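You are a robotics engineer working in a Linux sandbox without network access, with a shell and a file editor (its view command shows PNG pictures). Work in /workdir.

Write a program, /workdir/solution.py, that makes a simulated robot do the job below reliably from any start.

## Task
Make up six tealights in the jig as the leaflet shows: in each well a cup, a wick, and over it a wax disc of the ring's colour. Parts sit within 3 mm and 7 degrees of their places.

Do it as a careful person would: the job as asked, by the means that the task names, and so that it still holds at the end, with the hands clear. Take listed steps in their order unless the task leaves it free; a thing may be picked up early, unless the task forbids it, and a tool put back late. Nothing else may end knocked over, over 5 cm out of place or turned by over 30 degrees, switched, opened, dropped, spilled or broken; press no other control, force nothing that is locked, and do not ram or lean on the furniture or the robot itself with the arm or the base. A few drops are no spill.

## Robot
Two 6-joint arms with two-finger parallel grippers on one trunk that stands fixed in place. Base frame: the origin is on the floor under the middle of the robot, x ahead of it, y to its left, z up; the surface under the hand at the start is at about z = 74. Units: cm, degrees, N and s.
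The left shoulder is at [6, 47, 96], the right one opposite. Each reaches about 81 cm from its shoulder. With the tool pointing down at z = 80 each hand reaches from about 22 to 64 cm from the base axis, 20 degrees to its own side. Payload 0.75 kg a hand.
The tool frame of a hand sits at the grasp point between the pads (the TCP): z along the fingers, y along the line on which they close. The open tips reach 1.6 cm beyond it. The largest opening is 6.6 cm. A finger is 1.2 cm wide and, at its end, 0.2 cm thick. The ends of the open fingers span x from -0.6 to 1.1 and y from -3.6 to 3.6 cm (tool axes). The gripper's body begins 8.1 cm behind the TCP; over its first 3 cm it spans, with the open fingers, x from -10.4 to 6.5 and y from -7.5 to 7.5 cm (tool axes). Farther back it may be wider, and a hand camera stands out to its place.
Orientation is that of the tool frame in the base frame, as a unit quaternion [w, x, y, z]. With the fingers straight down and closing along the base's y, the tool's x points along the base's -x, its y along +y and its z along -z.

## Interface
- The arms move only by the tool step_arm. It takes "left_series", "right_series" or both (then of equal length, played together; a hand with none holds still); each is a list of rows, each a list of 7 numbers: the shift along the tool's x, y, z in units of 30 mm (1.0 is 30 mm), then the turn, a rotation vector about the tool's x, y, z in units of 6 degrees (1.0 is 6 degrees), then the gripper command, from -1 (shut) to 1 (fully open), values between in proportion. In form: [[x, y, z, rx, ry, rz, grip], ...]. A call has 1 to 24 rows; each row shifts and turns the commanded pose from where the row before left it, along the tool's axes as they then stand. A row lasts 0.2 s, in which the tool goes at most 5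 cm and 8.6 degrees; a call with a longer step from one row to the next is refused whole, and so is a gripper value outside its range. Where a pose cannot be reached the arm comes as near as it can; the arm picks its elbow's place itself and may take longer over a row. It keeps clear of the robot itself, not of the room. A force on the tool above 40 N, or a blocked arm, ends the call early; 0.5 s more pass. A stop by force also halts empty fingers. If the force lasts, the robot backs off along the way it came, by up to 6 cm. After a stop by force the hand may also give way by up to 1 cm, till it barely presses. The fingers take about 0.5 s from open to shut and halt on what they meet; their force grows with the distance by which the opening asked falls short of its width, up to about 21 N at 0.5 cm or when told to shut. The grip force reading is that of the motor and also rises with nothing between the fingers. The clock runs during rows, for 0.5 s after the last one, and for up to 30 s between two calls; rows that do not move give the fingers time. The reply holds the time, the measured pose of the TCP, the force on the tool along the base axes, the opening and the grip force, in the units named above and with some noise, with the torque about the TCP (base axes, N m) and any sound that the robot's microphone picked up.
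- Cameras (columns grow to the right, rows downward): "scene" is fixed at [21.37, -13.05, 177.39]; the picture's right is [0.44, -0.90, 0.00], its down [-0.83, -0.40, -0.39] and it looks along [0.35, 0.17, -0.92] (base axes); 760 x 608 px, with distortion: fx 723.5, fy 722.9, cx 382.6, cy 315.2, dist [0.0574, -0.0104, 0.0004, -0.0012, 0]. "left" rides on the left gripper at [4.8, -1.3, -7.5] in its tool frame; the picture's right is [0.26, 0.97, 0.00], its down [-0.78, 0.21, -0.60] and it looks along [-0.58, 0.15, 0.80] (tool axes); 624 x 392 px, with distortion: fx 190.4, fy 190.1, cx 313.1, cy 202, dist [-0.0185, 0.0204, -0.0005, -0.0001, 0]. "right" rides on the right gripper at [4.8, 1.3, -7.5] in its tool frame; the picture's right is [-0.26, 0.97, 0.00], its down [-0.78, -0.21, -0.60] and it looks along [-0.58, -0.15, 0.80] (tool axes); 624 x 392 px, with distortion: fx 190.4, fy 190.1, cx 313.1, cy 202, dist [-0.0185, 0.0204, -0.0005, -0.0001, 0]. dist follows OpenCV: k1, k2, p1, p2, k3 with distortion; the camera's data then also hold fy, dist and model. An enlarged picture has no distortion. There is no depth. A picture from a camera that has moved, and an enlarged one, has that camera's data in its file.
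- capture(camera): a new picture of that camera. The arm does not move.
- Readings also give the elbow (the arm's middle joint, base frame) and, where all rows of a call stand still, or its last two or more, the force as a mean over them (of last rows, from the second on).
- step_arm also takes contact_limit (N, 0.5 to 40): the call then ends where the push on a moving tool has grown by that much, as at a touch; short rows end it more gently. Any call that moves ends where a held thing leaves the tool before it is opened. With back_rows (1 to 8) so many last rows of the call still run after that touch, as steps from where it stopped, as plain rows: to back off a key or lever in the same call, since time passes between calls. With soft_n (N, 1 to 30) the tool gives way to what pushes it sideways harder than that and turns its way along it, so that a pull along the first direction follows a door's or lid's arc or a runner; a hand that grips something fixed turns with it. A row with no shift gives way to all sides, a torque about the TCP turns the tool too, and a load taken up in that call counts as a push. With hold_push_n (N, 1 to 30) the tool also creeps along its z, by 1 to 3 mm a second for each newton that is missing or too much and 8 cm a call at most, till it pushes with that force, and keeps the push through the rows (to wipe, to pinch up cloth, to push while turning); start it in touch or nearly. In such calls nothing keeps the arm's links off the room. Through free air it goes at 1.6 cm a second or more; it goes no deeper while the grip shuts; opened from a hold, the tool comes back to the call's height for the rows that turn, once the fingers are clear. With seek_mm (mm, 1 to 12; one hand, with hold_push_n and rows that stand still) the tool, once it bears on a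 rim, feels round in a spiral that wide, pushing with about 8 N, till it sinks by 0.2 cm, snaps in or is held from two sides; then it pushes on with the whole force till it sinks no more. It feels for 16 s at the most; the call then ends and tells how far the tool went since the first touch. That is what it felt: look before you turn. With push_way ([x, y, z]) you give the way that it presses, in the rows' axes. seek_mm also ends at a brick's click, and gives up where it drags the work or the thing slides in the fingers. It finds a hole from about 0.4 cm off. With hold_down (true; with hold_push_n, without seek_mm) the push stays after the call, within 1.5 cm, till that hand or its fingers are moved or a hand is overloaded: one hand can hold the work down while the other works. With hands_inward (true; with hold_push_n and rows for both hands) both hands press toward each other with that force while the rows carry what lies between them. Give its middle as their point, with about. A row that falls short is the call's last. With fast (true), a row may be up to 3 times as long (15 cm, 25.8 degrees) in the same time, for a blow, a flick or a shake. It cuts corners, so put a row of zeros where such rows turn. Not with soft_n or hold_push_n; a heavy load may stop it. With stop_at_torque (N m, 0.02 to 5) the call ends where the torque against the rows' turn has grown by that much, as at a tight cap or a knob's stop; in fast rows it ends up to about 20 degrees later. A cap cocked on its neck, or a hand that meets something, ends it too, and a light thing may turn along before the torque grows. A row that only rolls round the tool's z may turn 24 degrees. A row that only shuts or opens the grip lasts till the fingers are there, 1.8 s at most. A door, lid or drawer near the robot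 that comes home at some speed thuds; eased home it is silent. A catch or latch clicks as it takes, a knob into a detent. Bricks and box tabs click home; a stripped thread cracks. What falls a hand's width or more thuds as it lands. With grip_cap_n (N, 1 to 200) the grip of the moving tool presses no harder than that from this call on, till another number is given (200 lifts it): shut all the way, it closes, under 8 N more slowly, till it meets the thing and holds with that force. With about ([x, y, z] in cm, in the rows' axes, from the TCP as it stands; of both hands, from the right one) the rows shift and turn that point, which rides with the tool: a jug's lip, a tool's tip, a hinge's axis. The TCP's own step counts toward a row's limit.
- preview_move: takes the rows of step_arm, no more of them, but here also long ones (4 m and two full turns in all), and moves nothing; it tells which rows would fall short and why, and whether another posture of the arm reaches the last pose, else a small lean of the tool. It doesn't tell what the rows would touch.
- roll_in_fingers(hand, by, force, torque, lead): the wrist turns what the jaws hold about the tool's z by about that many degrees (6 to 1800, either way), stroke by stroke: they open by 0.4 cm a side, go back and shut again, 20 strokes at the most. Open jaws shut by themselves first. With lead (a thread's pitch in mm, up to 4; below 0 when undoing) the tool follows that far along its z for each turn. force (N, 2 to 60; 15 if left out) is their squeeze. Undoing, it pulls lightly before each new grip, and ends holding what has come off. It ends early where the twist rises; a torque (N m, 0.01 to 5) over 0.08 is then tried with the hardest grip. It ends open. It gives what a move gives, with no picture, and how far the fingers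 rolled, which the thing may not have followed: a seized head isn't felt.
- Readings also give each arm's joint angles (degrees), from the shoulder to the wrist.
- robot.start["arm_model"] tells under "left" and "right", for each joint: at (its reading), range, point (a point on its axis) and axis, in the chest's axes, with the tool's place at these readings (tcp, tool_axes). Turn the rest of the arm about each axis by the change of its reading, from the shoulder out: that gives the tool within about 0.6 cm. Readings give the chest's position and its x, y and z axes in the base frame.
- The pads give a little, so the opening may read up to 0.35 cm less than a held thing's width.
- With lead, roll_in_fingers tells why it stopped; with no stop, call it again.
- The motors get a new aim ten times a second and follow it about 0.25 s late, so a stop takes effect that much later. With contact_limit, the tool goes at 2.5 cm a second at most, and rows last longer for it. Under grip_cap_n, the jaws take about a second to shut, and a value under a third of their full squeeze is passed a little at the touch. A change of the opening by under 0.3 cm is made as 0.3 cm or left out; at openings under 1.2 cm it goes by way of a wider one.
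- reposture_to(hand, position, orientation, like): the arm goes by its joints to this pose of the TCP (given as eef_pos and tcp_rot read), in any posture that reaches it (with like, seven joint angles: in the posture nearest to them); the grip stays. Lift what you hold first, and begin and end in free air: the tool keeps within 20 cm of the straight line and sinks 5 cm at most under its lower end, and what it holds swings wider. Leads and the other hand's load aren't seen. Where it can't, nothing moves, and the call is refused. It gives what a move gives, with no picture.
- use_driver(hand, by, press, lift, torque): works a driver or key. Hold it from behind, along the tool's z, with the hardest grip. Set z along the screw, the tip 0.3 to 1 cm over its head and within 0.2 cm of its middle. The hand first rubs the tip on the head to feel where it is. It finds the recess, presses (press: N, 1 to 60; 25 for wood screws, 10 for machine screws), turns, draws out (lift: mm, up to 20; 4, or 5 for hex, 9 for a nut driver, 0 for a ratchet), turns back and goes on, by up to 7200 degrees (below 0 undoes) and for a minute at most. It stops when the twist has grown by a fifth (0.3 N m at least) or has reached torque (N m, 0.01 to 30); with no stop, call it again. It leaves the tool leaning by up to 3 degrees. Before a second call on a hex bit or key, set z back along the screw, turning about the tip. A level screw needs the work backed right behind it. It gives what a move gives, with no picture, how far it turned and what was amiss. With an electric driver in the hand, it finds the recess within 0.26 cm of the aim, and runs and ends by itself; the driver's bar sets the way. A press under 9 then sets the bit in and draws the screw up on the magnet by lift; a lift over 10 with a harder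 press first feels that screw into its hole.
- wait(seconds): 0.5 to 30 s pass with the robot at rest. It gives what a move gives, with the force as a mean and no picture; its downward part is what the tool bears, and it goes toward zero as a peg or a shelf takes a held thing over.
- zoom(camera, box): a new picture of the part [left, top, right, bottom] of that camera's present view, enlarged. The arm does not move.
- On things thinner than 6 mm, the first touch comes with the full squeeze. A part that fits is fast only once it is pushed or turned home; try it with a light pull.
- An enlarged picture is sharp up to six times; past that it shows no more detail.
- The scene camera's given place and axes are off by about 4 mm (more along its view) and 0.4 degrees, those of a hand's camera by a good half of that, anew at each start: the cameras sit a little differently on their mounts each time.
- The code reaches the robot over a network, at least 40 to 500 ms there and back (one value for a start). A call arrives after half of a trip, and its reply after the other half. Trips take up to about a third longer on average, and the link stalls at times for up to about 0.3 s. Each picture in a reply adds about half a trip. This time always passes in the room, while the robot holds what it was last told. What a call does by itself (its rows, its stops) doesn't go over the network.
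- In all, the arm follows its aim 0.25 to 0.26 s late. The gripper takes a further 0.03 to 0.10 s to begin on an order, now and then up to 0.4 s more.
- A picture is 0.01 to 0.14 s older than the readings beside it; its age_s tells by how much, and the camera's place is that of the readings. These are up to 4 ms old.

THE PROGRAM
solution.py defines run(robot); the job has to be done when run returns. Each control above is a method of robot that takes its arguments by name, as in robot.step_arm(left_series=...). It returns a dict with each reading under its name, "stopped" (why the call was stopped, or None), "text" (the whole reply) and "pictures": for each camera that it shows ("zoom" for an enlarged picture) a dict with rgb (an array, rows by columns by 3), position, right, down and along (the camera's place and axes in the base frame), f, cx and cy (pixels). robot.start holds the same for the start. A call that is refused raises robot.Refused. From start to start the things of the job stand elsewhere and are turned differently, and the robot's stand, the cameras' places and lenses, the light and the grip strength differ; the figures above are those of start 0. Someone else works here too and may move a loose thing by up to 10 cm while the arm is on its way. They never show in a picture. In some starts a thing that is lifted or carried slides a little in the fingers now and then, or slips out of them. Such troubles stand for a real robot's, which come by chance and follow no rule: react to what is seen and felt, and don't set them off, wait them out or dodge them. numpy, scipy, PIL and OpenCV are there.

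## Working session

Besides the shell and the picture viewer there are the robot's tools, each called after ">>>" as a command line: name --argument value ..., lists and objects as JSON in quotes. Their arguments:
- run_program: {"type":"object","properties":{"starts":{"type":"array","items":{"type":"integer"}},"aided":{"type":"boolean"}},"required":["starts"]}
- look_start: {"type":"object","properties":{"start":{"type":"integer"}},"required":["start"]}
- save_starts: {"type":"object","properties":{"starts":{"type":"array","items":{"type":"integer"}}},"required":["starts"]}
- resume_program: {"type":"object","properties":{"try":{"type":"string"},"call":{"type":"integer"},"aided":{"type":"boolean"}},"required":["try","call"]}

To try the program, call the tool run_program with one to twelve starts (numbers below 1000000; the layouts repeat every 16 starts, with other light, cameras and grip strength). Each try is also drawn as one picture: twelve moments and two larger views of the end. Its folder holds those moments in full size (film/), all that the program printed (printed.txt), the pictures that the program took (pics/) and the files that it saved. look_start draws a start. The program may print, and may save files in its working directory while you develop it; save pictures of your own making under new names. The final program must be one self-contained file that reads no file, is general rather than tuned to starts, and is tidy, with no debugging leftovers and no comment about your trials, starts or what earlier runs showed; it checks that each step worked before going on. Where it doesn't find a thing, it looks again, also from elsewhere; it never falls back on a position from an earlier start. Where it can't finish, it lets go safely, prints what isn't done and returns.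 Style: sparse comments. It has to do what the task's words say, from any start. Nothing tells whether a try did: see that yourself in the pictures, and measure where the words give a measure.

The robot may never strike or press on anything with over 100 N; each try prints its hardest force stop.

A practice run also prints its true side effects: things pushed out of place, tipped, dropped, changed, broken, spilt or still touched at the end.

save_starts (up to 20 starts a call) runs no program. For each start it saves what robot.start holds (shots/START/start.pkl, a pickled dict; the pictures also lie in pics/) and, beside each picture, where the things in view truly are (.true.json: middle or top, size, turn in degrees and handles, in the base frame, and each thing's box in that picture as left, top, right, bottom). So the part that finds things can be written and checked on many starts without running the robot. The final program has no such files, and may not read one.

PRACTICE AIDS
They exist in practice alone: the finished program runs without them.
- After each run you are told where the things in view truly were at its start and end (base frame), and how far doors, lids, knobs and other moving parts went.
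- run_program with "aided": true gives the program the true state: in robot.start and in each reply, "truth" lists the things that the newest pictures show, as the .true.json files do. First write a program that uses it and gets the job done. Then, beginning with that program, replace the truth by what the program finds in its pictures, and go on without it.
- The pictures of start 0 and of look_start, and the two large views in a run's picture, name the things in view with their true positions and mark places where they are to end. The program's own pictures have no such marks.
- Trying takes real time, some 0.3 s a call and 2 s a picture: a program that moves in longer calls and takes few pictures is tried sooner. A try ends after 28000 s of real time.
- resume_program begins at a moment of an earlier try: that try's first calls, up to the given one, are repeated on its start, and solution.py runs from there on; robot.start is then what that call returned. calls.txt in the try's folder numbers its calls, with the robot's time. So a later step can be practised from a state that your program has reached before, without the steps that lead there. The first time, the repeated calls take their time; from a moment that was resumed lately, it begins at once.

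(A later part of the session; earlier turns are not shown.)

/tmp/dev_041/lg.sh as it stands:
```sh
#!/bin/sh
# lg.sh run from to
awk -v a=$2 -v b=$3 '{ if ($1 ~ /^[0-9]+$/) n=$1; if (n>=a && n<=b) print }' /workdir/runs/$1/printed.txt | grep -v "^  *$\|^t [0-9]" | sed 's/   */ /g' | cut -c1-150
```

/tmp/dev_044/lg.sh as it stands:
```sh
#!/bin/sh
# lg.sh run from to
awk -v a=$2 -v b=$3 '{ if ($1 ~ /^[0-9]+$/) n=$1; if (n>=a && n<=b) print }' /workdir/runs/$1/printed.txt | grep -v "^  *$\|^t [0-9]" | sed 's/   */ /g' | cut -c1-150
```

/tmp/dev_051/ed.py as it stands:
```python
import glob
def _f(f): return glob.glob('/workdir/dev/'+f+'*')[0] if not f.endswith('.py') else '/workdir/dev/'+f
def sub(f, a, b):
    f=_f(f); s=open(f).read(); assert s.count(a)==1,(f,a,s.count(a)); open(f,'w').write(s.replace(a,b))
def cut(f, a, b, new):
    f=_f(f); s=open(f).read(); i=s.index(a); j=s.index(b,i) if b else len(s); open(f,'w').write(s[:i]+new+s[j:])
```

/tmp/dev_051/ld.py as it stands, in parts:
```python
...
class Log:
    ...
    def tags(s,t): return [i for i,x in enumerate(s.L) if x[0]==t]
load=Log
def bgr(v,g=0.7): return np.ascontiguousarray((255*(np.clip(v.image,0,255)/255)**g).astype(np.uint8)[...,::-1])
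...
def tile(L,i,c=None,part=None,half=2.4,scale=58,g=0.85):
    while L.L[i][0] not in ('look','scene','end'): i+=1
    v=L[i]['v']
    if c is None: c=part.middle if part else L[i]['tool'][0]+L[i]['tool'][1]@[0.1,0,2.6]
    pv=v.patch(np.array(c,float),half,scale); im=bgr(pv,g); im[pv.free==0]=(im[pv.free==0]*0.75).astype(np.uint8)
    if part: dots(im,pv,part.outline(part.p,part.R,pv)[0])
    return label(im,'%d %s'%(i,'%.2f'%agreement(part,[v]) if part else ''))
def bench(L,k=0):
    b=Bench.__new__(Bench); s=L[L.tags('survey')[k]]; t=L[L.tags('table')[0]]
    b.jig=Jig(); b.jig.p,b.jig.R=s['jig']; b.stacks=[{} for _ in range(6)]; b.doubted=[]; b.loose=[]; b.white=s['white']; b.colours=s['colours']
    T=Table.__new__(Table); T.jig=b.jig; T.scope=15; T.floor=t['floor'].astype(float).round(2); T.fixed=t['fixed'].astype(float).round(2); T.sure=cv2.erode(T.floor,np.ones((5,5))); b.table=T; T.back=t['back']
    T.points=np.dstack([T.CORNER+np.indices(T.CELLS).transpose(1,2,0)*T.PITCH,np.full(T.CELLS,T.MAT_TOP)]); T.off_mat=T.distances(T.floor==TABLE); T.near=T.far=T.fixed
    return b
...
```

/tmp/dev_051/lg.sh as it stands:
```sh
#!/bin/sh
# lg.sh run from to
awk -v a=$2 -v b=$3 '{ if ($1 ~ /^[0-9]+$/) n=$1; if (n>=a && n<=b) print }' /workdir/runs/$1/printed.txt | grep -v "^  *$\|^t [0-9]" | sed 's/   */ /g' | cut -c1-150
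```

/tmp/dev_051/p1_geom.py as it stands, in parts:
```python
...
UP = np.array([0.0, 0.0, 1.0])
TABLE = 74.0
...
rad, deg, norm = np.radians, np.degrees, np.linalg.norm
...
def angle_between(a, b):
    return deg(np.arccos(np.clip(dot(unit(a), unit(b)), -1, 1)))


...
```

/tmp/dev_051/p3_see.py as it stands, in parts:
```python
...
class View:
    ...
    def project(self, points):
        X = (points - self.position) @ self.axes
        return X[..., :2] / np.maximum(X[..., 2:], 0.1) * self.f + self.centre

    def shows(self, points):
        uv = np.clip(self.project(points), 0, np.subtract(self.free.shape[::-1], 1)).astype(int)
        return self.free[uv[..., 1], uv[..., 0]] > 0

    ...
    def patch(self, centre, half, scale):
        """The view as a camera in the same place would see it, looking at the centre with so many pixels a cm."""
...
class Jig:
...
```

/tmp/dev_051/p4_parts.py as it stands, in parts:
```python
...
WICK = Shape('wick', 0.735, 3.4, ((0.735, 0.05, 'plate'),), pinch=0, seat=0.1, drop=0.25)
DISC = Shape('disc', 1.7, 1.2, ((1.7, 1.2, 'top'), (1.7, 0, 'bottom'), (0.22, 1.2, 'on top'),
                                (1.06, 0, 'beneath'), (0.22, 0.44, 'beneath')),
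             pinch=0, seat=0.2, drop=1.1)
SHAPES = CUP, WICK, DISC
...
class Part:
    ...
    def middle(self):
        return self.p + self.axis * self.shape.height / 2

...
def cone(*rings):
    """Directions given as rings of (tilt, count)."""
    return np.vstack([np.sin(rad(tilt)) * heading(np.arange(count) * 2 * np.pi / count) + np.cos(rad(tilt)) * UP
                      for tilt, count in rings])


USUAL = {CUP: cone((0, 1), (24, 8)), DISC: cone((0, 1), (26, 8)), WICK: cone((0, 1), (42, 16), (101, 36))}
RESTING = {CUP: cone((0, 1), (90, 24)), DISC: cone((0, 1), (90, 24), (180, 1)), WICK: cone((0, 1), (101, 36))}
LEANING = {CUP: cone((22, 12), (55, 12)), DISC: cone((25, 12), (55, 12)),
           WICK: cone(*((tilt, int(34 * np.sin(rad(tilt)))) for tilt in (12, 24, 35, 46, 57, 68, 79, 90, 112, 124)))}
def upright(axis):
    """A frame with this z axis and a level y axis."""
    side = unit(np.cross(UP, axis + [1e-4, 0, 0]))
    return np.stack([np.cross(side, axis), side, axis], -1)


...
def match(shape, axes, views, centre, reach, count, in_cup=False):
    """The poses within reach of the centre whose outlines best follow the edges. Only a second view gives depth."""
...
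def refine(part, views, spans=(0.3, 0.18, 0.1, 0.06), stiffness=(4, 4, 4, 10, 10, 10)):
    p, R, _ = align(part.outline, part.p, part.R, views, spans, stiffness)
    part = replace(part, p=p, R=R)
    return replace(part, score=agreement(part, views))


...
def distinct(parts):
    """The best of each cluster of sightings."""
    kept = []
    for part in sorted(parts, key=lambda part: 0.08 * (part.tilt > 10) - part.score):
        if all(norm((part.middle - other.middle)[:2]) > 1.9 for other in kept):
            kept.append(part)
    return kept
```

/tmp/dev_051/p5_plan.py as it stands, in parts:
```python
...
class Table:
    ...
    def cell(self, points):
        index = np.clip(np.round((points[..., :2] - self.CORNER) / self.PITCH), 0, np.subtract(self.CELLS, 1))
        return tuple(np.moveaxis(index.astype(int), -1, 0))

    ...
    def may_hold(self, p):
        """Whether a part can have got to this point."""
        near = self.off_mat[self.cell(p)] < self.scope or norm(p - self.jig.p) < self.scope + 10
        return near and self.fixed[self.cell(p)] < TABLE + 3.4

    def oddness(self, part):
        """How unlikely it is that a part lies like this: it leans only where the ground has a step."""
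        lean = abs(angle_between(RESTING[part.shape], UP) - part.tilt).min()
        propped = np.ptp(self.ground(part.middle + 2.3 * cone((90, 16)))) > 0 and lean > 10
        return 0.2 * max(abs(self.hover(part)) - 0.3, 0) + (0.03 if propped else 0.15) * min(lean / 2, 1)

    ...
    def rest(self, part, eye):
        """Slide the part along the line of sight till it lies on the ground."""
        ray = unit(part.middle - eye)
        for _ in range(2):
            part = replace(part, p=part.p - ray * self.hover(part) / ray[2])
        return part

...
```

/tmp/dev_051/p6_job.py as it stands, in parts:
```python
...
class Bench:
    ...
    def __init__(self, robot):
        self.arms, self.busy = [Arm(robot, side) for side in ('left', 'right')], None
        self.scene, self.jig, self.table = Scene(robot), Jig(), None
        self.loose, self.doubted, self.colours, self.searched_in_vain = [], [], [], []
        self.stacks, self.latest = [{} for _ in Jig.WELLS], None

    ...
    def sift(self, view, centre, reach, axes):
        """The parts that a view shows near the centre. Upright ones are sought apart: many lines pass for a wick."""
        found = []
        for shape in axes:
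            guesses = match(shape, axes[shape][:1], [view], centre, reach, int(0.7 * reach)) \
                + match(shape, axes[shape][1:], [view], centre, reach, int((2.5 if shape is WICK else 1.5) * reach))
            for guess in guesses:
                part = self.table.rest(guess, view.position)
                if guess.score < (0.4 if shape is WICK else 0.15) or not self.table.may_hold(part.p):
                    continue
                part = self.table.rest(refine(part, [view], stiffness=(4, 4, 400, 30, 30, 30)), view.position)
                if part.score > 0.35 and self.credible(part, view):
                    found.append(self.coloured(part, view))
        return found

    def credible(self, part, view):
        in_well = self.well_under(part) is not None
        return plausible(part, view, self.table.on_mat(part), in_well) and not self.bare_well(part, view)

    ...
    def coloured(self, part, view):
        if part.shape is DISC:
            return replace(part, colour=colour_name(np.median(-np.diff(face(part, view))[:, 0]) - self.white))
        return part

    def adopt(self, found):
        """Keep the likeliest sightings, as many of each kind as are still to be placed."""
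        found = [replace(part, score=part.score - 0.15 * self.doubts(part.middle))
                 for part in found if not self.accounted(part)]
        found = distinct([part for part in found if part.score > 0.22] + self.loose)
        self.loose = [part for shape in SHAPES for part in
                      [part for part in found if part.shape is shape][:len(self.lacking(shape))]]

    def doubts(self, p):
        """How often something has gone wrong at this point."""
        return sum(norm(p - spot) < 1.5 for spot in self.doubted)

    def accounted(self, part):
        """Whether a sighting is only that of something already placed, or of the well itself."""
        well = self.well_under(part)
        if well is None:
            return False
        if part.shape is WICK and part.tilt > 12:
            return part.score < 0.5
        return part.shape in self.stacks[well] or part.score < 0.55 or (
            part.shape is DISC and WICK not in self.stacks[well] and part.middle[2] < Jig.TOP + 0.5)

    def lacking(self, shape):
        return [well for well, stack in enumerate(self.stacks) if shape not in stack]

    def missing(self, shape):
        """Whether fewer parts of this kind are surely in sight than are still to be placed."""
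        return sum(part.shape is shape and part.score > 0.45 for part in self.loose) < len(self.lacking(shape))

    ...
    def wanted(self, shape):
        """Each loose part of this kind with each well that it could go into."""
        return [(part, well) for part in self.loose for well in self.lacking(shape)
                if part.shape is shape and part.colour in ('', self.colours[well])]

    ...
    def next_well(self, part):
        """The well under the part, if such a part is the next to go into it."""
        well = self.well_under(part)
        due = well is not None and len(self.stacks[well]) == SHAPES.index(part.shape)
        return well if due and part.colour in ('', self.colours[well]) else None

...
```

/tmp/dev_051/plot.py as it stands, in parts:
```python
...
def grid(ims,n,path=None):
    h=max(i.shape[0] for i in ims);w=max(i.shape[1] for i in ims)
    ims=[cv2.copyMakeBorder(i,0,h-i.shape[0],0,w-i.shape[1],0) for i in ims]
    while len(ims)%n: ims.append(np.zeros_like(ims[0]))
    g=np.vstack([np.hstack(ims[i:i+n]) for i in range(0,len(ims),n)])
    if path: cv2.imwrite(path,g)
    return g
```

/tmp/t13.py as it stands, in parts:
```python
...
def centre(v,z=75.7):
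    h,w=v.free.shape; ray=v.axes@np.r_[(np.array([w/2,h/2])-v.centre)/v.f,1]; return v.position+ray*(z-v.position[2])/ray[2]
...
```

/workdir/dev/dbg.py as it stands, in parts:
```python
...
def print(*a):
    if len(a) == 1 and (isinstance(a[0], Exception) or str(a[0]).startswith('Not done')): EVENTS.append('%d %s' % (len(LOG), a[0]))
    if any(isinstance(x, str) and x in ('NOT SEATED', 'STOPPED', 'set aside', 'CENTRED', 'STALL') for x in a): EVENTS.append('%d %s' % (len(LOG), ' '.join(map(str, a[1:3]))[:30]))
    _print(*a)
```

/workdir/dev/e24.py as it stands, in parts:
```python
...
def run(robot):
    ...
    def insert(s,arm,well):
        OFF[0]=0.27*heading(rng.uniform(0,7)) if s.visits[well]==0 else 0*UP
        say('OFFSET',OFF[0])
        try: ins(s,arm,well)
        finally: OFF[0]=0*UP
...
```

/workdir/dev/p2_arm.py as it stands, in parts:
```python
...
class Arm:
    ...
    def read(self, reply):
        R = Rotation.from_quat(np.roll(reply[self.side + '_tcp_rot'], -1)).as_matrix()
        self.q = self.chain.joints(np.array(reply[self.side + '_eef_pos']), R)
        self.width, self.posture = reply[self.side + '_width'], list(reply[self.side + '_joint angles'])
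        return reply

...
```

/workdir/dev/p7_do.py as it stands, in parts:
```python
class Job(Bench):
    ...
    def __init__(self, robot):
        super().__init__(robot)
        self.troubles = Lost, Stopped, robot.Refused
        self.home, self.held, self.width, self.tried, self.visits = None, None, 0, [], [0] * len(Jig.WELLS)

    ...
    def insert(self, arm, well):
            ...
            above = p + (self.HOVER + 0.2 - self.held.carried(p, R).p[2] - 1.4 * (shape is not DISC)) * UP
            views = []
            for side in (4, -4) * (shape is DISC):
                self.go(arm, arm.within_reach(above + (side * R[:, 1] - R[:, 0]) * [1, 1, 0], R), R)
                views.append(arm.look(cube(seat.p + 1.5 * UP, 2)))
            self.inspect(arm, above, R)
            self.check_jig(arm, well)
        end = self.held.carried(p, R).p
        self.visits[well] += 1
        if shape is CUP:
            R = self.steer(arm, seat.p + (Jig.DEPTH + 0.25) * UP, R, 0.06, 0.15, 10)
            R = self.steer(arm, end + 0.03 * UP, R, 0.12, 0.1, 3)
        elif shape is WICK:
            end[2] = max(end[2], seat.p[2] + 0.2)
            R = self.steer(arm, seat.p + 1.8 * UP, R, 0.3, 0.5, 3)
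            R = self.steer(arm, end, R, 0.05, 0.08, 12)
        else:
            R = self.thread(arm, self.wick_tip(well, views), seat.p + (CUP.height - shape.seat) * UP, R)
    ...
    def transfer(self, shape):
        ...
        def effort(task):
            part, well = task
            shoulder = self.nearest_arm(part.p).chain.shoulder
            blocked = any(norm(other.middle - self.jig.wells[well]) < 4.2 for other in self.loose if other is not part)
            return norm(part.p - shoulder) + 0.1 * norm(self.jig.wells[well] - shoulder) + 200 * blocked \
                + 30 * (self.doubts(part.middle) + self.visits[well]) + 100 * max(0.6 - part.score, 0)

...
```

```bash
cd /workdir && sh dev/lg.sh 057_start50 100 125; sh dev/lg.sh 057_start50 165 222; cat > /tmp/w4.py <<'EOF'
exec(open('/workdir/dev/ld.py').read())
L=load('057_start50')
for i in L.tags('survey')[:4]: print(i,[p for p in L[i]['loose'] if p.shape is DISC])
print([ (i,L.L[i][0]) for i in range(100,112)])
c=np.array([68.6,-27.5,75.2]); ims=[]
for i in range(100,280):
    if L.L[i][0] in ('look','scene'):
        v=L[i]['v']
        if v.shows(c[None])[0]: ims.append(tile(L,i,c,None,3.2,40))
print(len(ims)); grid(ims[:20],5,'/tmp/a.png')
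EOF
python3 /tmp/w4.py
```

```text
 100 1410 settle [-0.1 0.5 -0. ] (0.05, 0.12, 16) [-2.3, -2.3, -0.4]
 100 1412 settle [ 0.3 -0.1 -0.1] (0.3, 0.5, 3) [0.7, 0.1, 3.5]
 100 1415 settle [-0.1 0.1 0.5] (0.05, 0.12, 16) [-3.5, -5.4, -2.7]
 100 1419 STALL 3 [0.5 0.2 0. ] depth 0.07 [-6.4, -8.6, 4.6]
 100 1428 settle [-0.3 -0.2 -0.3] (0.05, 0.12, 16) [-2.0, -2.7, 2.3]
 100 1432 STALL 3 [ 0.1 -0.8 0. ] depth 0.24 [-3.0, -3.5, 3.7]
 100 1436 settle [0.4 0.1 0.9] (0.05, 0.12, 16) [-2.9, -5.5, -2.0]
 100 1440 STALL 3 [0.9 0.7 0. ] depth 0.11 [-2.0, -4.0, 8.0]
 100 1441 settle [ 0.2 0.2 -0.4] (0.05, 0.12, 16) [8.1, 11.1, -4.3]
 100 1446 STALL 3 [-0.6 -0.5 0. ] depth 0.15 [-1.3, -1.0, 7.5]
 100 1447 settle [ 0.2 -0.3 0.1] (0.05, 0.12, 16) [-6.5, -9.7, 2.0]
 100 1449 DIP 1 [ 0.5 -0.1 0. ] depth 0.33 [-2.6, -3.7, 2.2]
 102 1456 SEATED 0 <disc [36.53 -7.12 75.66] t0@47 s0.81> off [ 0.04 -0.01 -0.08]
 105 1469 ident <cdisc [31.04 0.28 75.8 ] t0@-3 s0.55> hover 0.25
no room to grip the disc
 108 1478 survey [33.98 -0.17 76.2 ] 83.23 [0, 0, 4] [0, 0, 4]
 111 1488 ident <gdisc [ 61.93 -38.1 74.96] t0@165 s0.87> hover 0.06
 112 1488 grasp right tilt 8 beta 8 [ 0.2 -0. 2.18] q [ 11. 26. -51. -3. 59. 7.] room [0.38]
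 112 1497 settle [-0.3 -0.5 0.5] (0.1, 0.06, 6) [-7.8, -1.7, -1.2]
 114 1505 held [0.31 0.01 2.4 ] beta 8 d [0.15 0.01 0.17] 1.4 deg s0.79 w 3.29
 115 1505 OFFSET [-0.18 0.2 0. ]
 119 1519 held [ 0.26 -0.01 2.41] beta 5 d [-0.04 -0.01 0.01] 3.3 deg s0.63 w 3.29
 121 1519 jig d [ 0.01 0.01 -0. ] -0.03 deg q0.80
 121 1519 SEATED 1 <wick [29.98 -6.27 75.65] t0@-15 s0.64> off [0.06 0.05 0. ]
 122 1524 settle [ 0.3 -0.1 0.1] (0.05, 0.12, 16) [-0.7, 1.8, 3.6]
 122 1526 settle [-1.7 -1.8 -2.1] (0.3, 0.5, 3) [-2.3, -4.2, 2.5]
 122 1529 settle [0.3 0.3 0.4] (0.05, 0.12, 16) [0.3, 1.3, -1.7]
 122 1531 DIP 1 [ 0. -0.2 0. ] depth 0.32 [-1.8, -3.3, 2.9]
 124 1538 SEATED 1 <disc [30.02 -6.35 75.63] t0@-170 s0.72> off [ 0.09 -0.02 -0.12]
 165 1730 SEATED 5 <disc [31.51 6.85 75.7 ] t0@78 s0.62> off [ 0.03 0.09 -0.06]
a disc is not in sight
 219 2038 survey [33.98 -0.17 76.2 ] 83.23 [0, 0, 1] [0, 0, 1]
a disc is not in sight
21 [<cdisc [ 48.09 -18.61  74.93] t1@152 s0.93>, <gdisc [ 61.6  -31.22  74.95] t2@151 s0.93>, <cdisc [ 67.47 -19.09  74.95] t2@168 s0.93>, <rdisc [ 41.41 -16.67  74.64] t10@159 s0.92>, <gdisc [ 61.91 -38.02  74.95] t2@138 s0.88>, <rdisc [ 68.48 -27.92  74.78] t27@-1 s0.85>]
43 [<cdisc [ 48.09 -18.61  74.93] t1@153 s0.93>, <gdisc [ 61.6  -31.22  74.95] t2@151 s0.93>, <cdisc [ 67.47 -19.09  74.95] t2@169 s0.93>, <rdisc [ 41.36 -16.64  74.7 ] t8@165 s0.91>, <gdisc [ 61.9  -38.03  74.93] t1@130 s0.88>, <cdisc [30.72  0.28 75.69] t5@-130 s0.77>]
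108 [<gdisc [ 61.6  -31.22  74.95] t2@151 s0.93>, <cdisc [ 67.47 -19.09  74.95] t2@169 s0.93>, <gdisc [ 61.9  -38.03  74.93] t1@130 s0.88>, <cdisc [31.04  0.28 75.8 ] t0@-3 s0.55>]
219 [<cdisc [ 41.82 -29.37  76.48] t85@-1 s0.68>]
[(100, 'look'), (101, 'look'), (102, 'claim'), (103, 'look'), (104, 'look'), (105, 'ident'), (106, 'scene'), (107, 'scene'), (108, 'survey'), (109, 'look'), (110, 'look'), (111, 'ident')]
11
```

View /tmp/a.png

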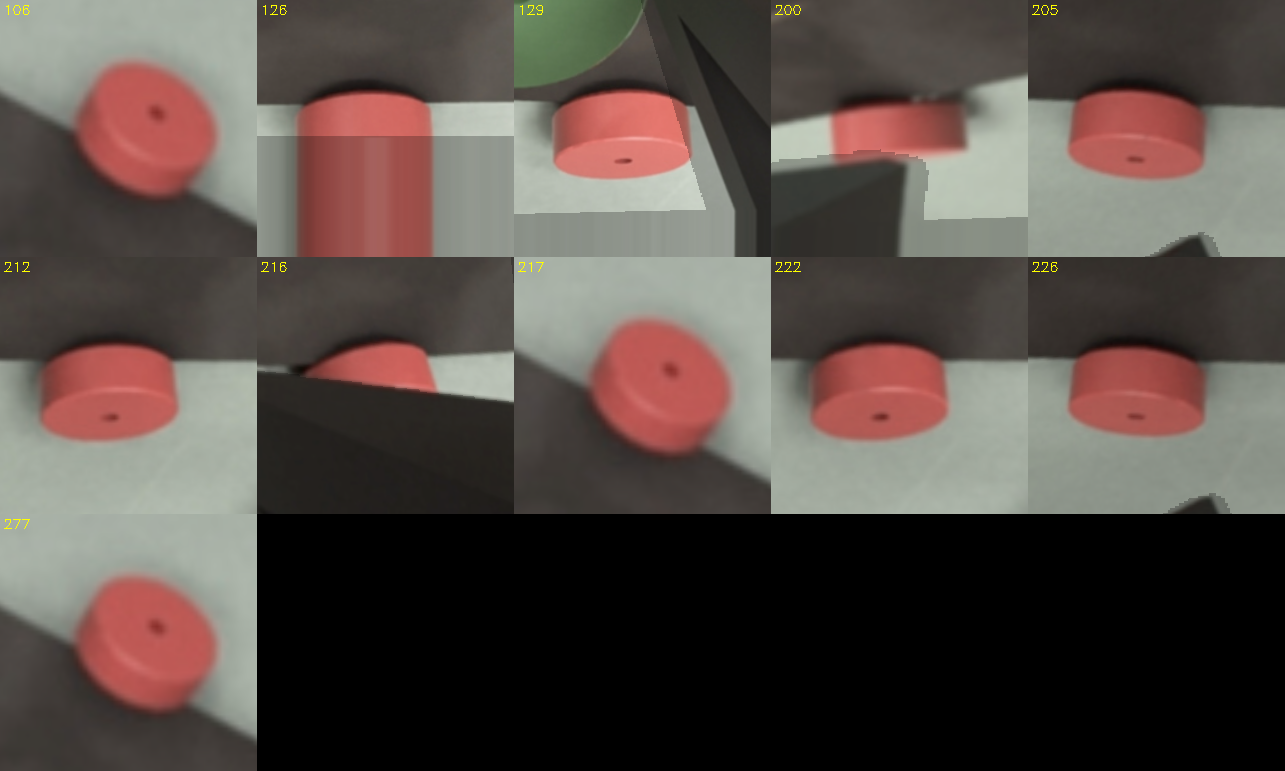

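```bash
cd /workdir && cat > /tmp/w5.py <<'EOF'
exec(open('/workdir/dev/ld.py').read())
L=load('057_start50'); b=bench(L,1)
c=np.array([68.6,-27.5,75.2])
for i in (205,212,222,226):
    v=L[i]['v']
    cen=np.r_[np.round((c[:2]-[24,-50])/10)*10+[24,-50],75.5]
    for cen in ([64,-30,75.5],[74,-30,75.5],[64,-20,75.5],[74,-20,75.5]):
        cen=np.array(cen,float)
        u=v.project(cen[None])[0]
        if norm(u-np.array(v.image.shape[1::-1])/2)<120:
            f=b.sift(v,cen,7.5,{DISC:np.vstack([RESTING[DISC],LEANING[DISC]])})
            print(i,cen,b.table.may_hold(cen),[(p,round(b.table.oddness(p),2)) for p in f])
for i in range(22,43):
    if L.L[i][0]=='scene':
        v=L[i]['v']
        if v.shows(c[None])[0]:
            for cen in [np.array([x, y, TABLE + 1.5]) for x, y in product((31, 48, 65), np.arange(-42.5, 45, 17))]:
                if norm(v.project(cen[None])[0]-np.array(v.image.shape[1::-1])/2)<40: print(i,cen,b.sift(v,cen,12.5,{DISC:USUAL[DISC]}))
print(b.table.may_hold(c), b.table.fixed[b.table.cell(c)], b.table.back)
g=np.array([41.82,-29.37,76.48]); ims=[]
for i in range(165,280):
    if L.L[i][0] in ('look','scene'):
        v=L[i]['v']
        if v.shows(g[None])[0]: ims.append(tile(L,i,g,None,3.2,40))
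grid(ims[:10],5,'/tmp/a.png')
EOF
python3 /tmp/w5.py; sed -n 60,248p dev/p4_parts.py
```

```text
205 [ 64.  -20.   75.5] True [(<cdisc [ 72.44 -16.32  75.23] t46@-2 s0.39>, 0.15), (<cdisc [ 72.51 -13.71  75.22] t46@-1 s0.41>, 0.15), (<cdisc [ 72.4  -18.32  75.22] t46@1 s0.38>, 0.15), (<cdisc [ 67.85 -20.    75.24] t47@-1 s0.59>, 0.03), (<cdisc [ 72.56 -11.86  75.23] t46@-2 s0.40>, 0.15), (<cdisc [72.61 -9.92 75.22] t46@-0 s0.39>, 0.15), (<cdisc [ 67.84 -21.29  75.24] t47@-1 s0.60>, 0.03), (<cdisc [ 67.78 -24.44  75.24] t47@-0 s0.59>, 0.03), (<cdisc [ 65.28 -19.93  76.15] t47@-0 s0.37>, 0.03)]
212 [ 64.  -30.   75.5] True [(<cdisc [ 65.33 -35.94  76.21] t51@-1 s0.58>, 0.03), (<cdisc [ 65.37 -32.01  76.22] t51@-1 s0.54>, 0.03), (<cdisc [ 65.34 -34.84  76.22] t51@-1 s0.36>, 0.03), (<cdisc [ 65.32 -33.67  76.23] t51@-1 s0.36>, 0.03), (<cdisc [ 65.43 -25.33  76.22] t51@-1 s0.37>, 0.03), (<cdisc [ 67.75 -24.64  75.33] t51@-1 s0.56>, 0.03)]
222 [ 64.  -30.   75.5] True [(<cdisc [ 65.3  -35.81  76.22] t51@-1 s0.42>, 0.03), (<cdisc [ 65.34 -32.09  76.22] t51@-1 s0.37>, 0.03), (<cdisc [ 65.43 -25.16  76.22] t51@-1 s0.39>, 0.03)]
226 [ 64.  -20.   75.5] True [(<cdisc [ 72.55 -11.67  75.23] t46@-1 s0.41>, 0.15), (<cdisc [ 72.45 -15.71  75.23] t46@-2 s0.40>, 0.15), (<cdisc [ 72.51 -13.47  75.23] t46@-1 s0.39>, 0.15), (<cdisc [ 72.37 -18.24  75.23] t46@-1 s0.39>, 0.15), (<cdisc [ 67.84 -21.12  75.24] t47@-1 s0.62>, 0.03), (<cdisc [ 72.59 -10.09  75.23] t46@-1 s0.41>, 0.15), (<cdisc [ 67.82 -22.83  75.24] t47@-1 s0.58>, 0.03), (<cdisc [ 67.77 -24.45  75.24] t47@-1 s0.58>, 0.03)]
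38 [ 65.  -25.5  75.5] [<gdisc [ 61.6  -31.22  74.95] t2@153 s0.93>, <cdisc [ 67.48 -19.09  74.95] t2@171 s0.93>, <gdisc [ 61.9  -38.03  74.93] t1@131 s0.88>, <gdisc [ 61.85 -31.31  75.61] t25@156 s0.75>, <cdisc [ 67.43 -19.19  75.39] t17@146 s0.71>, <rdisc [ 68.49 -27.92  74.7 ] t24@-1 s0.85>, <gdisc [ 62.07 -37.84  75.43] t18@-173 s0.68>, <cdisc [ 48.37 -18.84  75.67] t27@148 s0.78>]
True 74.0 71.5
DISC = Shape('disc', 1.7, 1.2, ((1.7, 1.2, 'top'), (1.7, 0, 'bottom'), (0.22, 1.2, 'on top'),
                                (1.06, 0, 'beneath'), (0.22, 0.44, 'beneath')),
             pinch=0, seat=0.2, drop=1.1)
SHAPES = CUP, WICK, DISC


@dataclass(eq=False)
class Part:
    shape: Shape
    p: np.ndarray
    R: np.ndarray
    score: float = 0.0
    colour: str = ''
    in_cup: bool = False

    @property
    def axis(self):
        return self.R[:, 2]

    @property
    def middle(self):
        return self.p + self.axis * self.shape.height / 2

    @property
    def tilt(self):
        return angle_between(self.axis, UP)

    def outline(self, p, R, view):
        return self.shape.outline(p, R, view, self.in_cup)

    def surface(self):
        """Points on the part's outside."""
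        shape, out = self.shape, heading(np.arange(48) * np.pi / 24) @ self.R.T
        rings = {WICK: [(0, h) for h in np.linspace(0, WICK.height, 18)], CUP: [(CUP.radius, CUP.height)],
                 DISC: [(r, DISC.height) for r in np.linspace(DISC.radius, 0.3, 4)]}[shape]
        return self.p + np.vstack([r * out + h * self.axis for r, h in [(shape.radius, 0)] + rings])

    def flipped(self):
        return replace(self, p=self.p + self.shape.height * self.axis, R=upright(-self.axis))

    def carried(self, p, R):
        """The part moved from a thing's own frame into the base frame."""
        return replace(self, p=p + R @ self.p, R=R @ self.R)

    def relative(self, p, R):
        return self.carried(-R.T @ p, R.T)


def cone(*rings):
    """Directions given as rings of (tilt, count)."""
    return np.vstack([np.sin(rad(tilt)) * heading(np.arange(count) * 2 * np.pi / count) + np.cos(rad(tilt)) * UP
                      for tilt, count in rings])


USUAL = {CUP: cone((0, 1), (24, 8)), DISC: cone((0, 1), (26, 8)), WICK: cone((0, 1), (42, 16), (101, 36))}
RESTING = {CUP: cone((0, 1), (90, 24)), DISC: cone((0, 1), (90, 24), (180, 1)), WICK: cone((0, 1), (101, 36))}
LEANING = {CUP: cone((22, 12), (55, 12)), DISC: cone((25, 12), (55, 12)),
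           WICK: cone(*((tilt, int(34 * np.sin(rad(tilt)))) for tilt in (12, 24, 35, 46, 57, 68, 79, 90, 112, 124)))}


def upright(axis):
    """A frame with this z axis and a level y axis."""
    side = unit(np.cross(UP, axis + [1e-4, 0, 0]))
    return np.stack([np.cross(side, axis), side, axis], -1)


def likeness(shape, axes, view, centre, reach, in_cup):
    """A patch of the view, and for each axis and pixel of it how well a part with its middle there fits."""
    patch, size = view.patch(centre, reach + 0.2, 11), 29
    field = cv2.GaussianBlur(np.dstack([patch.grain()] + [patch.ridges(7)] * (shape is WICK)), (0, 0), 0.8)
    whole, maps = replace(patch, free=np.ones_like(patch.free)), []

    def cells(points):
        return tuple(np.clip(np.round(patch.project(points) - patch.centre).astype(int) + size, 0, 2 * size).T[::-1])

    for axis in axes:
        foot = centre - axis * shape.height / 2
        points, tangents, _ = shape.outline(foot, upright(axis), whole, in_cup)
        template = np.zeros((2 * size + 1, 2 * size + 1, field.shape[2]), np.float32)
        np.add.at(template[..., :2], cells(points), patch.expected_grain(points, tangents) / (len(points) + 10))
        if shape is WICK:
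            onward = np.linspace(0.35, 1, 8)[:, None] * unit(axis - (axis @ patch.axes[:, 2]) * patch.axes[:, 2])
            np.add.at(template[..., 2], cells(foot + np.linspace(0.8, 3.2, 20)[:, None] * axis), 0.025)
            np.add.at(template[..., 2], cells(np.vstack([foot - onward, foot + WICK.height * axis + onward])), -0.03)
        maps.append(cv2.matchTemplate(field, template, cv2.TM_CCORR))
    return replace(patch, centre=patch.centre - size), np.array(maps)


def match(shape, axes, views, centre, reach, count, in_cup=False):
    """The poses within reach of the centre whose outlines best follow the edges. Only a second view gives depth."""
    (patch, scores), *others = [likeness(shape, axes, view, centre, reach + 2.6, in_cup) for view in views]
    rays = np.indices(scores.shape[1:])[::-1].transpose(1, 2, 0) - patch.centre
    rays = np.dstack([rays / patch.f, np.ones(scores.shape[1:])]) @ patch.axes.T
    depths = norm(centre - patch.position) + (np.linspace(-2, 2, 17) if others else np.zeros(1))
    middles, scores = patch.position + depths[:, None, None, None] * rays, scores[:, None]
    for other, maps in others:
        u, v = np.clip(np.round(other.project(middles)).astype(int), 0, maps.shape[1] - 1).transpose(3, 0, 1, 2)
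        scores = scores + maps[:, v, u]
    depth, scores, found = scores.argmax(1), scores.max(1) / len(views), []
    for _ in range(count):
        k, v, u = best = np.unravel_index(scores.argmax(), scores.shape)
        foot = middles[depth[best], v, u] - axes[k] * shape.height / 2
        found.append(Part(shape, foot, upright(axes[k]), scores[best], in_cup=in_cup))
        near, alike = (6, 17) if reach < 3 else (12, 181)
        scores[angle_between(axes, axes[k]) < alike, max(v - near, 0):v + near + 1, max(u - near, 0):u + near + 1] = -1
    return found


def agreement(part, views):
    """How well the edges in the views run along the part's outline, from 0 to 1."""
    values = []
    for view in views:
        patch = view.patch(part.middle, 2.6, min(20, view.f / norm(part.middle - view.position)))
        points, tangents, _ = part.outline(part.p, part.R, patch)
        pixels = tuple(np.round(patch.project(points)[:, ::-1]).astype(int).T)
        values.append(dot(cv2.GaussianBlur(patch.grain(), (0, 0), 0.7)[pixels], patch.expected_grain(points, tangents)))
    values = np.concatenate(values)
    return float(values.sum() / (len(values) + 4 * len(views)))


def refine(part, views, spans=(0.3, 0.18, 0.1, 0.06), stiffness=(4, 4, 4, 10, 10, 10)):
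    p, R, _ = align(part.outline, part.p, part.R, views, spans, stiffness)
    part = replace(part, p=p, R=R)
    return replace(part, score=agreement(part, views))


def face(part, view):
    """Log colours over the end of a cup or disc that is turned to the camera."""
    end = part.middle + np.sign(part.axis @ (view.position - part.middle)) * part.axis * part.shape.height / 2
    points = end + np.linspace(0.55, 1.35, 4)[:, None, None] * (heading(np.arange(16) * np.pi / 8) @ part.R.T)
    return np.log(view.colour(points) + 5)[view.shows(points)]


def colour_name(redness):
    return 'red' if redness > 0.22 else 'green' if redness < -0.14 else 'cream'


def stem_shows(wick, view, on_mat):
    """Whether a pale yellow line runs along the wick and ends at its tip, unlike a mat's brown edge or a scratch."""
    side = np.cross(wick.axis, unit(view.position - wick.middle))
    points = wick.p + np.r_[np.linspace(1, 3.2, 12), 3.6, 3.72, 3.85, 4.2, 4.6][:, None, None] * wick.axis
    points = points + np.array([[-0.3], [0.3], [-0.06], [0], [0.06]]) * unit(side)
    colours, seen = np.log(view.colour(points) + 5), view.shows(points[:, 3])
    red, yellow = colours[..., 0], colours[..., 0] - colours[..., 2]
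    brighter, yellower = (x[:, 2:].max(1, keepdims=True) - x[:, :2] for x in (red, yellow))
    if wick.tilt < 10:
        return norm(side) < 0.3 or np.mean(((yellower.max(1) > 0.06) | (brighter.max(1) > 0.6))[:12] & seen[:12]) > 0.3
    stem = seen & (brighter.min(1) > (0.55 if on_mat else -0.04)) & (yellower.min(1) > 0.02) & (yellower.max(1) < 0.3)
    stem &= on_mat | (yellower.min(1) > 0.07)
    return stem[:12].sum() > max(0.45 * seen[:12].sum(), 2) and (wick.tilt < 60 or stem[12:].sum() < 2)


def ends_show(wick, view):
    """From 0 to 1, how well the foot stands out on both sides and the stem's colour stops at the tip."""
    def differ(a, b):
        step = np.log(view.colour(a) + 5).mean(1) - np.log(view.colour(b) + 5).mean(1)
        change = 0.4 * abs(step.mean(-1)) + np.ptp(step, axis=-1)
        return np.where(view.shows(a).all(1) & view.shows(b).all(1), np.clip(change / 0.12 - 0.25, 0, 1), 0.5)

    sight = unit(view.position - wick.middle)
    side, short = unit(np.cross(wick.axis, sight)), np.array([[-0.06], [0], [0.06]])
    across = np.array([[[-1]], [[1]]]) * side
    foot = differ(*(wick.p + 0.04 * wick.axis + (radius + short) * across for radius in (0.55, 0.95))).min()
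    stem, tip = (wick.p + (height + short[None]) * wick.axis for height in (2.4, 3.22))
    beyond = wick.p + WICK.height * wick.axis + (0.25 + short[None]) * np.cross(sight, side)
    return (foot + min(1 - differ(stem, tip)[0], differ(stem, beyond)[0])) / 2


def plausible(part, view, on_mat, in_well):
    """Whether the colours fit: wax is even but for the shade in a well, a cup is uneven and grey."""
    if part.shape is WICK:
        return stem_shows(part, view, on_mat)
    colours = face(part, view)
    if len(colours) < 16:
        return False
    spread = np.subtract(*np.percentile(colours[:, 1], (88, 12)))
    if part.shape is DISC:
        return spread < (0.08 if view.tool is None else 0.25) + 0.2 * in_well
    bright = np.exp(np.percentile(colours[:, 1], 70)) > 0.45 * np.percentile(view.image[::8, ::8, 1], 90)
    return bright and spread > 0.08 and np.ptp(np.median(colours, 0)) < 0.3


def distinct(parts):
    """The best of each cluster of sightings."""
    kept = []
    for part in sorted(parts, key=lambda part: 0.08 * (part.tilt > 10) - part.score):
        if all(norm((part.middle - other.middle)[:2]) > 1.9 for other in kept):
            kept.append(part)
    return kept
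```

View /tmp/a.png

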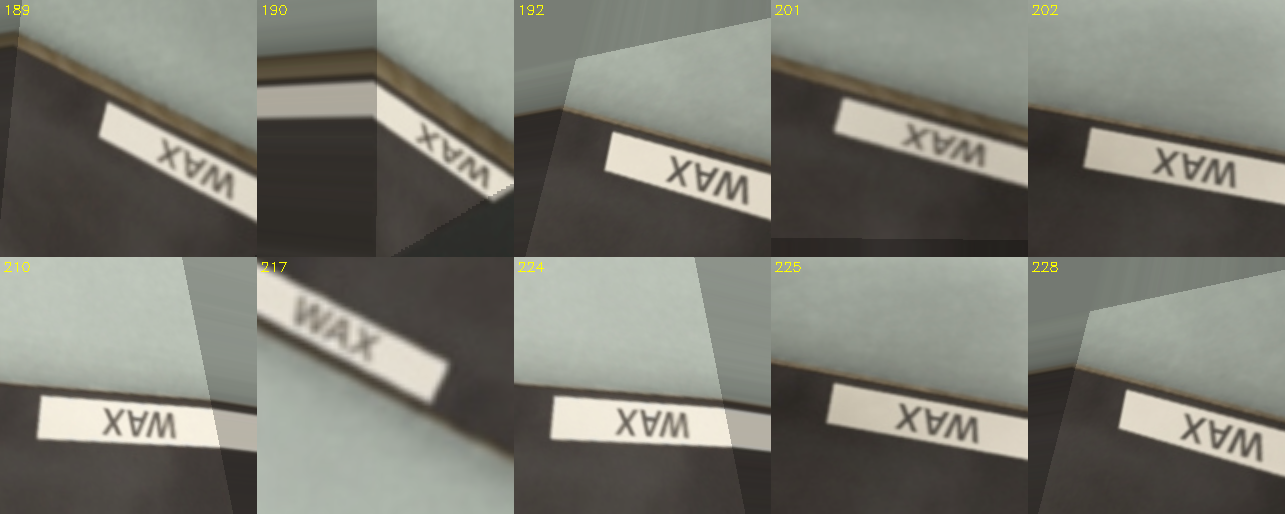

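```bash
cd /workdir; cat > /tmp/x.py <<'EOF'
exec(open('/workdir/dev/ed.py').read())
cut('p6_job','''        """The parts that a view shows near the centre.''','''    def credible''','''        """The parts that a view shows near the centre. Steep tilts are sought apart: many lines pass for those."""
        found = []
        for shape, (low, high) in product(axes, ((-1, 1), (1, 30), (30, 181))):
            tilts = angle_between(axes[shape], UP)
            family = axes[shape][(low < tilts) & (tilts <= high)]
            count = int(reach * (0.7 if high == 1 else 2.5 if shape is WICK else 1.5))
            for guess in match(shape, family, [view], centre, reach, count) if len(family) else ():
                part = self.table.rest(guess, view.position)
                if guess.score < (0.4 if shape is WICK else 0.15) or not self.table.may_hold(part.p):
                    continue
                part = self.table.rest(refine(part, [view], stiffness=(4, 4, 400, 30, 30, 30)), view.position)
                if part.score > 0.35 and self.credible(part, view):
                    found.append(self.coloured(part, view))
        return found

''')
cut('p6_job','''        found = distinct([part for part in found if part.score > 0.22] + self.loose)''','''    def doubts''','''        found, self.loose = distinct([part for part in found if part.score > 0.22] + self.loose), []
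        for part in found:
            kin = [other for other in self.loose if (other.shape, other.colour) == (part.shape, part.colour)]
            if len(kin) < len(self.wells_for(part)):
                self.loose.append(part)

''')
sub('p6_job','''            part.shape is DISC and WICK not in self.stacks[well] and part.middle[2] < Jig.TOP + 0.5)''','''            part.shape is DISC and (DISC, well) not in self.visits and part.middle[2] < Jig.TOP + 0.5)''')
sub('p6_job','''    def missing(self, shape):''','''    def wells_for(self, part):
        return [well for well in self.lacking(part.shape) if part.colour in ('', self.colours[well])]

    def missing(self, shape):''')
sub('p6_job','''        return [(part, well) for part in self.loose for well in self.lacking(shape)
                if part.shape is shape and part.colour in ('', self.colours[well])]''','''        return [(part, well) for part in self.loose if part.shape is shape for well in self.wells_for(part)]''')
sub('p6_job','''        due = well is not None and len(self.stacks[well]) == SHAPES.index(part.shape)
        return well if due and part.colour in ('', self.colours[well]) else None''','''        return well if well in self.wells_for(part) and len(self.stacks[well]) == SHAPES.index(part.shape) else None''')
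sub('p6_job','''self.stacks, self.latest = [{} for _ in Jig.WELLS], None''','''self.stacks, self.visits, self.latest = [{} for _ in Jig.WELLS], [], None''')
sub('p7_do','''self.home, self.held, self.width, self.tried, self.visits = None, None, 0, [], [0] * len(Jig.WELLS)''','''self.home, self.held, self.width, self.tried = None, None, 0, []''')
sub('p7_do','''        self.visits[well] += 1
''','''        self.visits.append((shape, well))
''')
sub('p7_do','''30 * (self.doubts(part.middle) + self.visits[well]) + 100 * max(0.6 - part.score, 0)''','''30 * (self.doubts(part.middle) + self.visits.count((shape, well))) + 100 * max(0.6 - part.score, 0)''')
s=open('/workdir/dev/e24.py').read().replace("s.visits[well]==0","(DISC,well) not in s.visits"); open('/workdir/dev/e24.py','w').write(s)
sub('ld.py',"b.doubted=[];","b.doubted=[]; b.visits=[];")
EOF
python3 /tmp/x.py; python3 /tmp/w5.py | cut -c1-420; grep -n "def missing" -A4 dev/p6_job.py; awk 'length>120 {print FILENAME": "FNR}' dev/p?_*.py
```

```text
205 [ 64.  -20.   75.5] True [(<cdisc [ 72.44 -16.32  75.23] t46@-2 s0.39>, 0.15), (<cdisc [ 72.51 -13.71  75.22] t46@-1 s0.41>, 0.15), (<cdisc [ 72.4  -18.32  75.22] t46@1 s0.38>, 0.15), (<cdisc [ 67.85 -20.    75.24] t47@-1 s0.59>, 0.03), (<cdisc [ 72.56 -11.86  75.23] t46@-2 s0.40>, 0.15), (<cdisc [72.61 -9.92 75.22] t46@-0 s0.39>, 0.15), (<cdisc [ 67.84 -21.29  75.24] t47@-1 s0.60>, 0.03), (<cdisc [ 67.78 -24.44 
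212 [ 64.  -30.   75.5] True [(<cdisc [ 65.33 -35.94  76.21] t51@-1 s0.58>, 0.03), (<cdisc [ 65.37 -32.01  76.22] t51@-1 s0.54>, 0.03), (<cdisc [ 65.34 -34.84  76.22] t51@-1 s0.36>, 0.03), (<cdisc [ 65.32 -33.67  76.23] t51@-1 s0.36>, 0.03), (<cdisc [ 65.43 -25.33  76.22] t51@-1 s0.37>, 0.03), (<cdisc [ 67.75 -24.64  75.33] t51@-1 s0.56>, 0.03)]
222 [ 64.  -30.   75.5] True [(<cdisc [ 65.3  -35.81  76.22] t51@-1 s0.42>, 0.03), (<cdisc [ 65.34 -32.09  76.22] t51@-1 s0.37>, 0.03), (<cdisc [ 65.43 -25.16  76.22] t51@-1 s0.39>, 0.03)]
226 [ 64.  -20.   75.5] True [(<cdisc [ 72.55 -11.67  75.23] t46@-1 s0.41>, 0.15), (<cdisc [ 72.45 -15.71  75.23] t46@-2 s0.40>, 0.15), (<cdisc [ 72.51 -13.47  75.23] t46@-1 s0.39>, 0.15), (<cdisc [ 72.37 -18.24  75.23] t46@-1 s0.39>, 0.15), (<cdisc [ 67.84 -21.12  75.24] t47@-1 s0.62>, 0.03), (<cdisc [ 72.59 -10.09  75.23] t46@-1 s0.41>, 0.15), (<cdisc [ 67.82 -22.83  75.24] t47@-1 s0.58>, 0.03), (<cdisc [ 67.77 -24
38 [ 65.  -25.5  75.5] [<gdisc [ 61.6  -31.22  74.95] t2@153 s0.93>, <cdisc [ 67.48 -19.09  74.95] t2@171 s0.93>, <gdisc [ 61.9  -38.03  74.93] t1@131 s0.88>, <gdisc [ 61.85 -31.31  75.61] t25@156 s0.75>, <cdisc [ 67.43 -19.19  75.39] t17@146 s0.71>, <rdisc [ 68.49 -27.92  74.7 ] t24@-1 s0.85>, <gdisc [ 62.07 -37.84  75.43] t18@-173 s0.68>, <cdisc [ 48.37 -18.84  75.67] t27@148 s0.78>]
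True 74.0 71.5
167:    def missing(self, shape):
168-        """Whether fewer parts of this kind are surely in sight than are still to be placed."""
169-        return sum(part.shape is shape and part.score > 0.45 for part in self.loose) < len(self.lacking(shape))
170-
171-    def survey(self):
```

```bash
cd /workdir && cat > /tmp/w6.py <<'EOF'
exec(open('/workdir/dev/ld.py').read())
L=load('057_start50'); b=bench(L,1)
for i,cen in ((212,[64,-30,75.5]),(222,[64,-30,75.5]),(205,[64,-20,75.5])):
    v=L[i]['v']; cen=np.array(cen,float); print(i,v.position,v.f,v.image.shape)
    for g in match(DISC,cone((25,12)),[v],cen,7.5,11):
        part=b.table.rest(g,v.position); r=b.table.rest(refine(part,[v],stiffness=(4,4,400,30,30,30)),v.position)
        print('  ',g,part,r,b.table.may_hold(part.p),b.credible(r,v))
    t=Part(DISC,np.array([68.5,-27.8,74.75]),upright(cone((26,1))[0])); print('true',refine(t,[v]), v.patch(cen,7.5+2.8,11).project(t.middle[None]))
im=bgr(L[212]['v']); cv2.imwrite('/tmp/a.png',im)
EOF
python3 /tmp/w6.py
```

```text
212 [ 53.97 -31.8   92.05] 345.9 (388, 624, 3)
   <disc [ 66.37 -28.54  76.67] t25@-30 s0.39> <disc [ 67.5  -28.26  75.34] t25@-30 s0.39> <disc [ 67.7  -28.12  75.24] t21@-43 s0.35> True False
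   <disc [ 68.12 -31.99  77.09] t25@-150 s0.22> <disc [ 70.41 -32.04  74.72] t25@-150 s0.22> <disc [ 70.19 -32.06  74.75] t26@-151 s0.09> True True
   <disc [ 64.9  -25.97  75.82] t25@150 s0.20> <disc [ 65.04 -25.89  75.62] t25@150 s0.20> <disc [ 64.96 -26.06  75.6 ] t24@151 s0.20> True True
   <disc [ 65.33 -37.56  75.09] t25@30 s0.20> <disc [ 64.96 -37.38  75.62] t25@30 s0.20> <disc [ 64.95 -37.21  75.64] t26@25 s0.16> True True
   <disc [ 68.88 -26.2   78.22] t25@-120 s0.20> <disc [ 72.77 -24.79  74.72] t25@-120 s0.20> <disc [ 72.83 -24.58  74.66] t23@-123 s0.08> True True
   <disc [ 69.34 -23.35  78.76] t25@180 s0.20> <disc [ 74.14 -20.67  74.72] t25@180 s0.20> <disc [ 73.92 -20.74  74.83] t29@-175 s0.15> False False
   <disc [ 65.4  -36.17  75.29] t25@0 s0.19> <disc [ 65.17 -36.08  75.62] t25@0 s0.19> <disc [ 65.06 -36.05  75.66] t27@1 s0.15> True True
   <disc [ 67.82 -28.46  77.29] t25@-150 s0.19> <disc [ 70.28 -27.88  74.72] t25@-150 s0.19> <disc [ 70.34 -27.85  74.63] t22@-157 s0.03> True False
   <disc [ 66.19 -25.23  76.96] t25@0 s0.18> <disc [ 67.87 -24.34  74.99] t25@0 s0.18> <disc [ 67.9  -24.35  74.8 ] t21@-6 s0.14> True True
   <disc [ 64.87 -26.89  75.68] t25@-150 s0.18> <disc [ 64.91 -26.88  75.62] t25@-150 s0.18> <disc [ 64.86 -26.81  75.74] t30@-153 s0.18> True True
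   <disc [ 65.43 -33.99  75.24] t25@180 s0.18> <disc [ 65.17 -33.94  75.62] t25@180 s0.18> <disc [ 64.92 -33.9   75.66] t27@179 s0.04> True True
true <disc [ 68.68 -27.97  74.65] t26@-0 s0.75> [[131.96 150.91]]
222 [ 53.96 -31.7   92.02] 346.2 (388, 624, 3)
   <disc [ 67.5  -28.27  77.11] t25@-150 s0.39> <disc [ 68.89 -27.92  75.61] t25@-150 s0.39> <disc [ 68.89 -28.    75.61] t25@-158 s0.37> True False
   <disc [ 66.15 -28.88  76.48] t25@60 s0.30> <disc [ 66.86 -28.7   75.61] t25@60 s0.30> <disc [ 67.17 -28.74  75.54] t24@59 s0.30> True True
   <disc [ 68.03 -31.98  77.06] t25@-150 s0.22> <disc [ 70.28 -32.05  74.72] t25@-150 s0.22> <disc [ 70.16 -31.96  74.75] t26@-151 s0.15> True True
   <disc [ 65.32 -37.47  75.14] t25@30 s0.21> <disc [ 64.98 -37.3   75.62] t25@30 s0.21> <disc [ 64.79 -37.08  75.73] t29@39 s0.21> True True
   <disc [ 69.05 -26.74  78.26] t25@-120 s0.21> <disc [ 73.07 -25.47  74.72] t25@-120 s0.21> <disc [ 73.22 -25.3   74.68] t24@-118 s0.07> True True
   <disc [ 64.91 -25.97  75.8 ] t25@150 s0.21> <disc [ 65.03 -25.9   75.62] t25@150 s0.21> <disc [ 64.94 -26.03  75.61] t25@151 s0.18> True True
   <disc [ 69.43 -23.34  78.78] t25@180 s0.20> <disc [ 74.3  -20.66  74.72] t25@180 s0.20> <disc [ 73.99 -20.78  74.76] t27@-178 s0.14> False False
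   <disc [ 65.39 -36.17  75.32] t25@0 s0.20> <disc [ 65.18 -36.09  75.62] t25@0 s0.20> <disc [ 65.05 -36.04  75.66] t27@-1 s0.15> True True
   <disc [ 66.39 -25.35  77.03] t25@30 s0.18> <disc [ 67.94 -24.55  75.26] t25@30 s0.18> <disc [ 67.72 -24.8   75.26] t22@34 s0.13> True True
   <disc [ 65.42 -33.99  75.26] t25@180 s0.18> <disc [ 65.17 -33.94  75.62] t25@180 s0.18> <disc [ 64.92 -33.93  75.66] t27@180 s0.05> True True
   <disc [ 64.88 -26.89  75.66] t25@-150 s0.17> <disc [ 64.91 -26.88  75.62] t25@-150 s0.17> <disc [ 64.87 -26.9   75.74] t30@-152 s0.21> True True
true <disc [ 68.69 -27.97  74.63] t26@-1 s0.75> [[132.05 150.89]]
205 [ 52.74 -24.09  91.17] 358.3 (388, 624, 3)
   <disc [ 69.33 -21.15  78.3 ] t25@180 s0.29> <disc [ 74.07 -20.29  74.72] t25@180 s0.29> <disc [ 74.17 -20.22  74.62] t21@178 s0.16> False False
   <disc [ 70.03 -19.27  79.54] t25@90 s0.27> <disc [ 77.55 -17.07  74.72] t25@90 s0.27> <disc [ 77.55 -17.16  74.76] t27@91 s0.20> False False
   <disc [ 68.06 -19.7   78.14] t25@0 s0.26> <disc [ 72.32 -18.5   74.72] t25@0 s0.26> <disc [ 72.11 -18.48  74.84] t30@-1 s0.13> True True
   <disc [ 68.69 -13.14  80.15] t25@-60 s0.25> <disc [77.03 -7.58 74.72] t25@-60 s0.25> <disc [77.1  -7.3  74.66] t23@-53 s0.28> False False
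   <disc [ 68.29 -24.28  76.74] t25@180 s0.24> <disc [ 70.51 -24.31  74.72] t25@180 s0.24> <disc [ 70.35 -24.3   74.82] t29@179 s0.11> True True
   <disc [ 67.25 -26.95  75.41] t25@-90 s0.23> <disc [ 67.05 -26.91  75.62] t25@-90 s0.23> <disc [ 67.01 -27.15  75.54] t22@-82 s0.27> True False
   <disc [ 67.18 -13.82  79.03] t25@0 s0.23> <disc [72.65 -9.99 74.72] t25@0 s0.23> <disc [72.58 -9.98 74.76] t27@-1 s0.09> True True
   <disc [ 64.79 -19.42  75.53] t25@-120 s0.22> <disc [ 64.72 -19.45  75.62] t25@-120 s0.22> <disc [ 64.64 -19.51  75.63] t26@-120 s0.19> True True
   <disc [ 69.41 -16.35  79.86] t25@90 s0.21> <disc [ 77.35 -12.55  74.72] t25@90 s0.21> <disc [ 77.51 -12.38  74.65] t23@81 s0.10> False False
   <disc [ 67.08 -20.65  77.18] t25@0 s0.19> <disc [ 69.75 -20.02  74.72] t25@0 s0.19> <disc [ 69.42 -20.14  74.97] t35@-2 s0.33> True False
   <disc [ 65.64 -25.39  74.6 ] t25@150 s0.19> <disc [ 64.84 -25.32  75.62] t25@150 s0.19> <disc [ 64.86 -25.37  75.66] t27@155 s0.12> True False
true <disc [ 68.6  -27.99  74.68] t24@-1 s0.74> [[ 24.15 142.32]]
```

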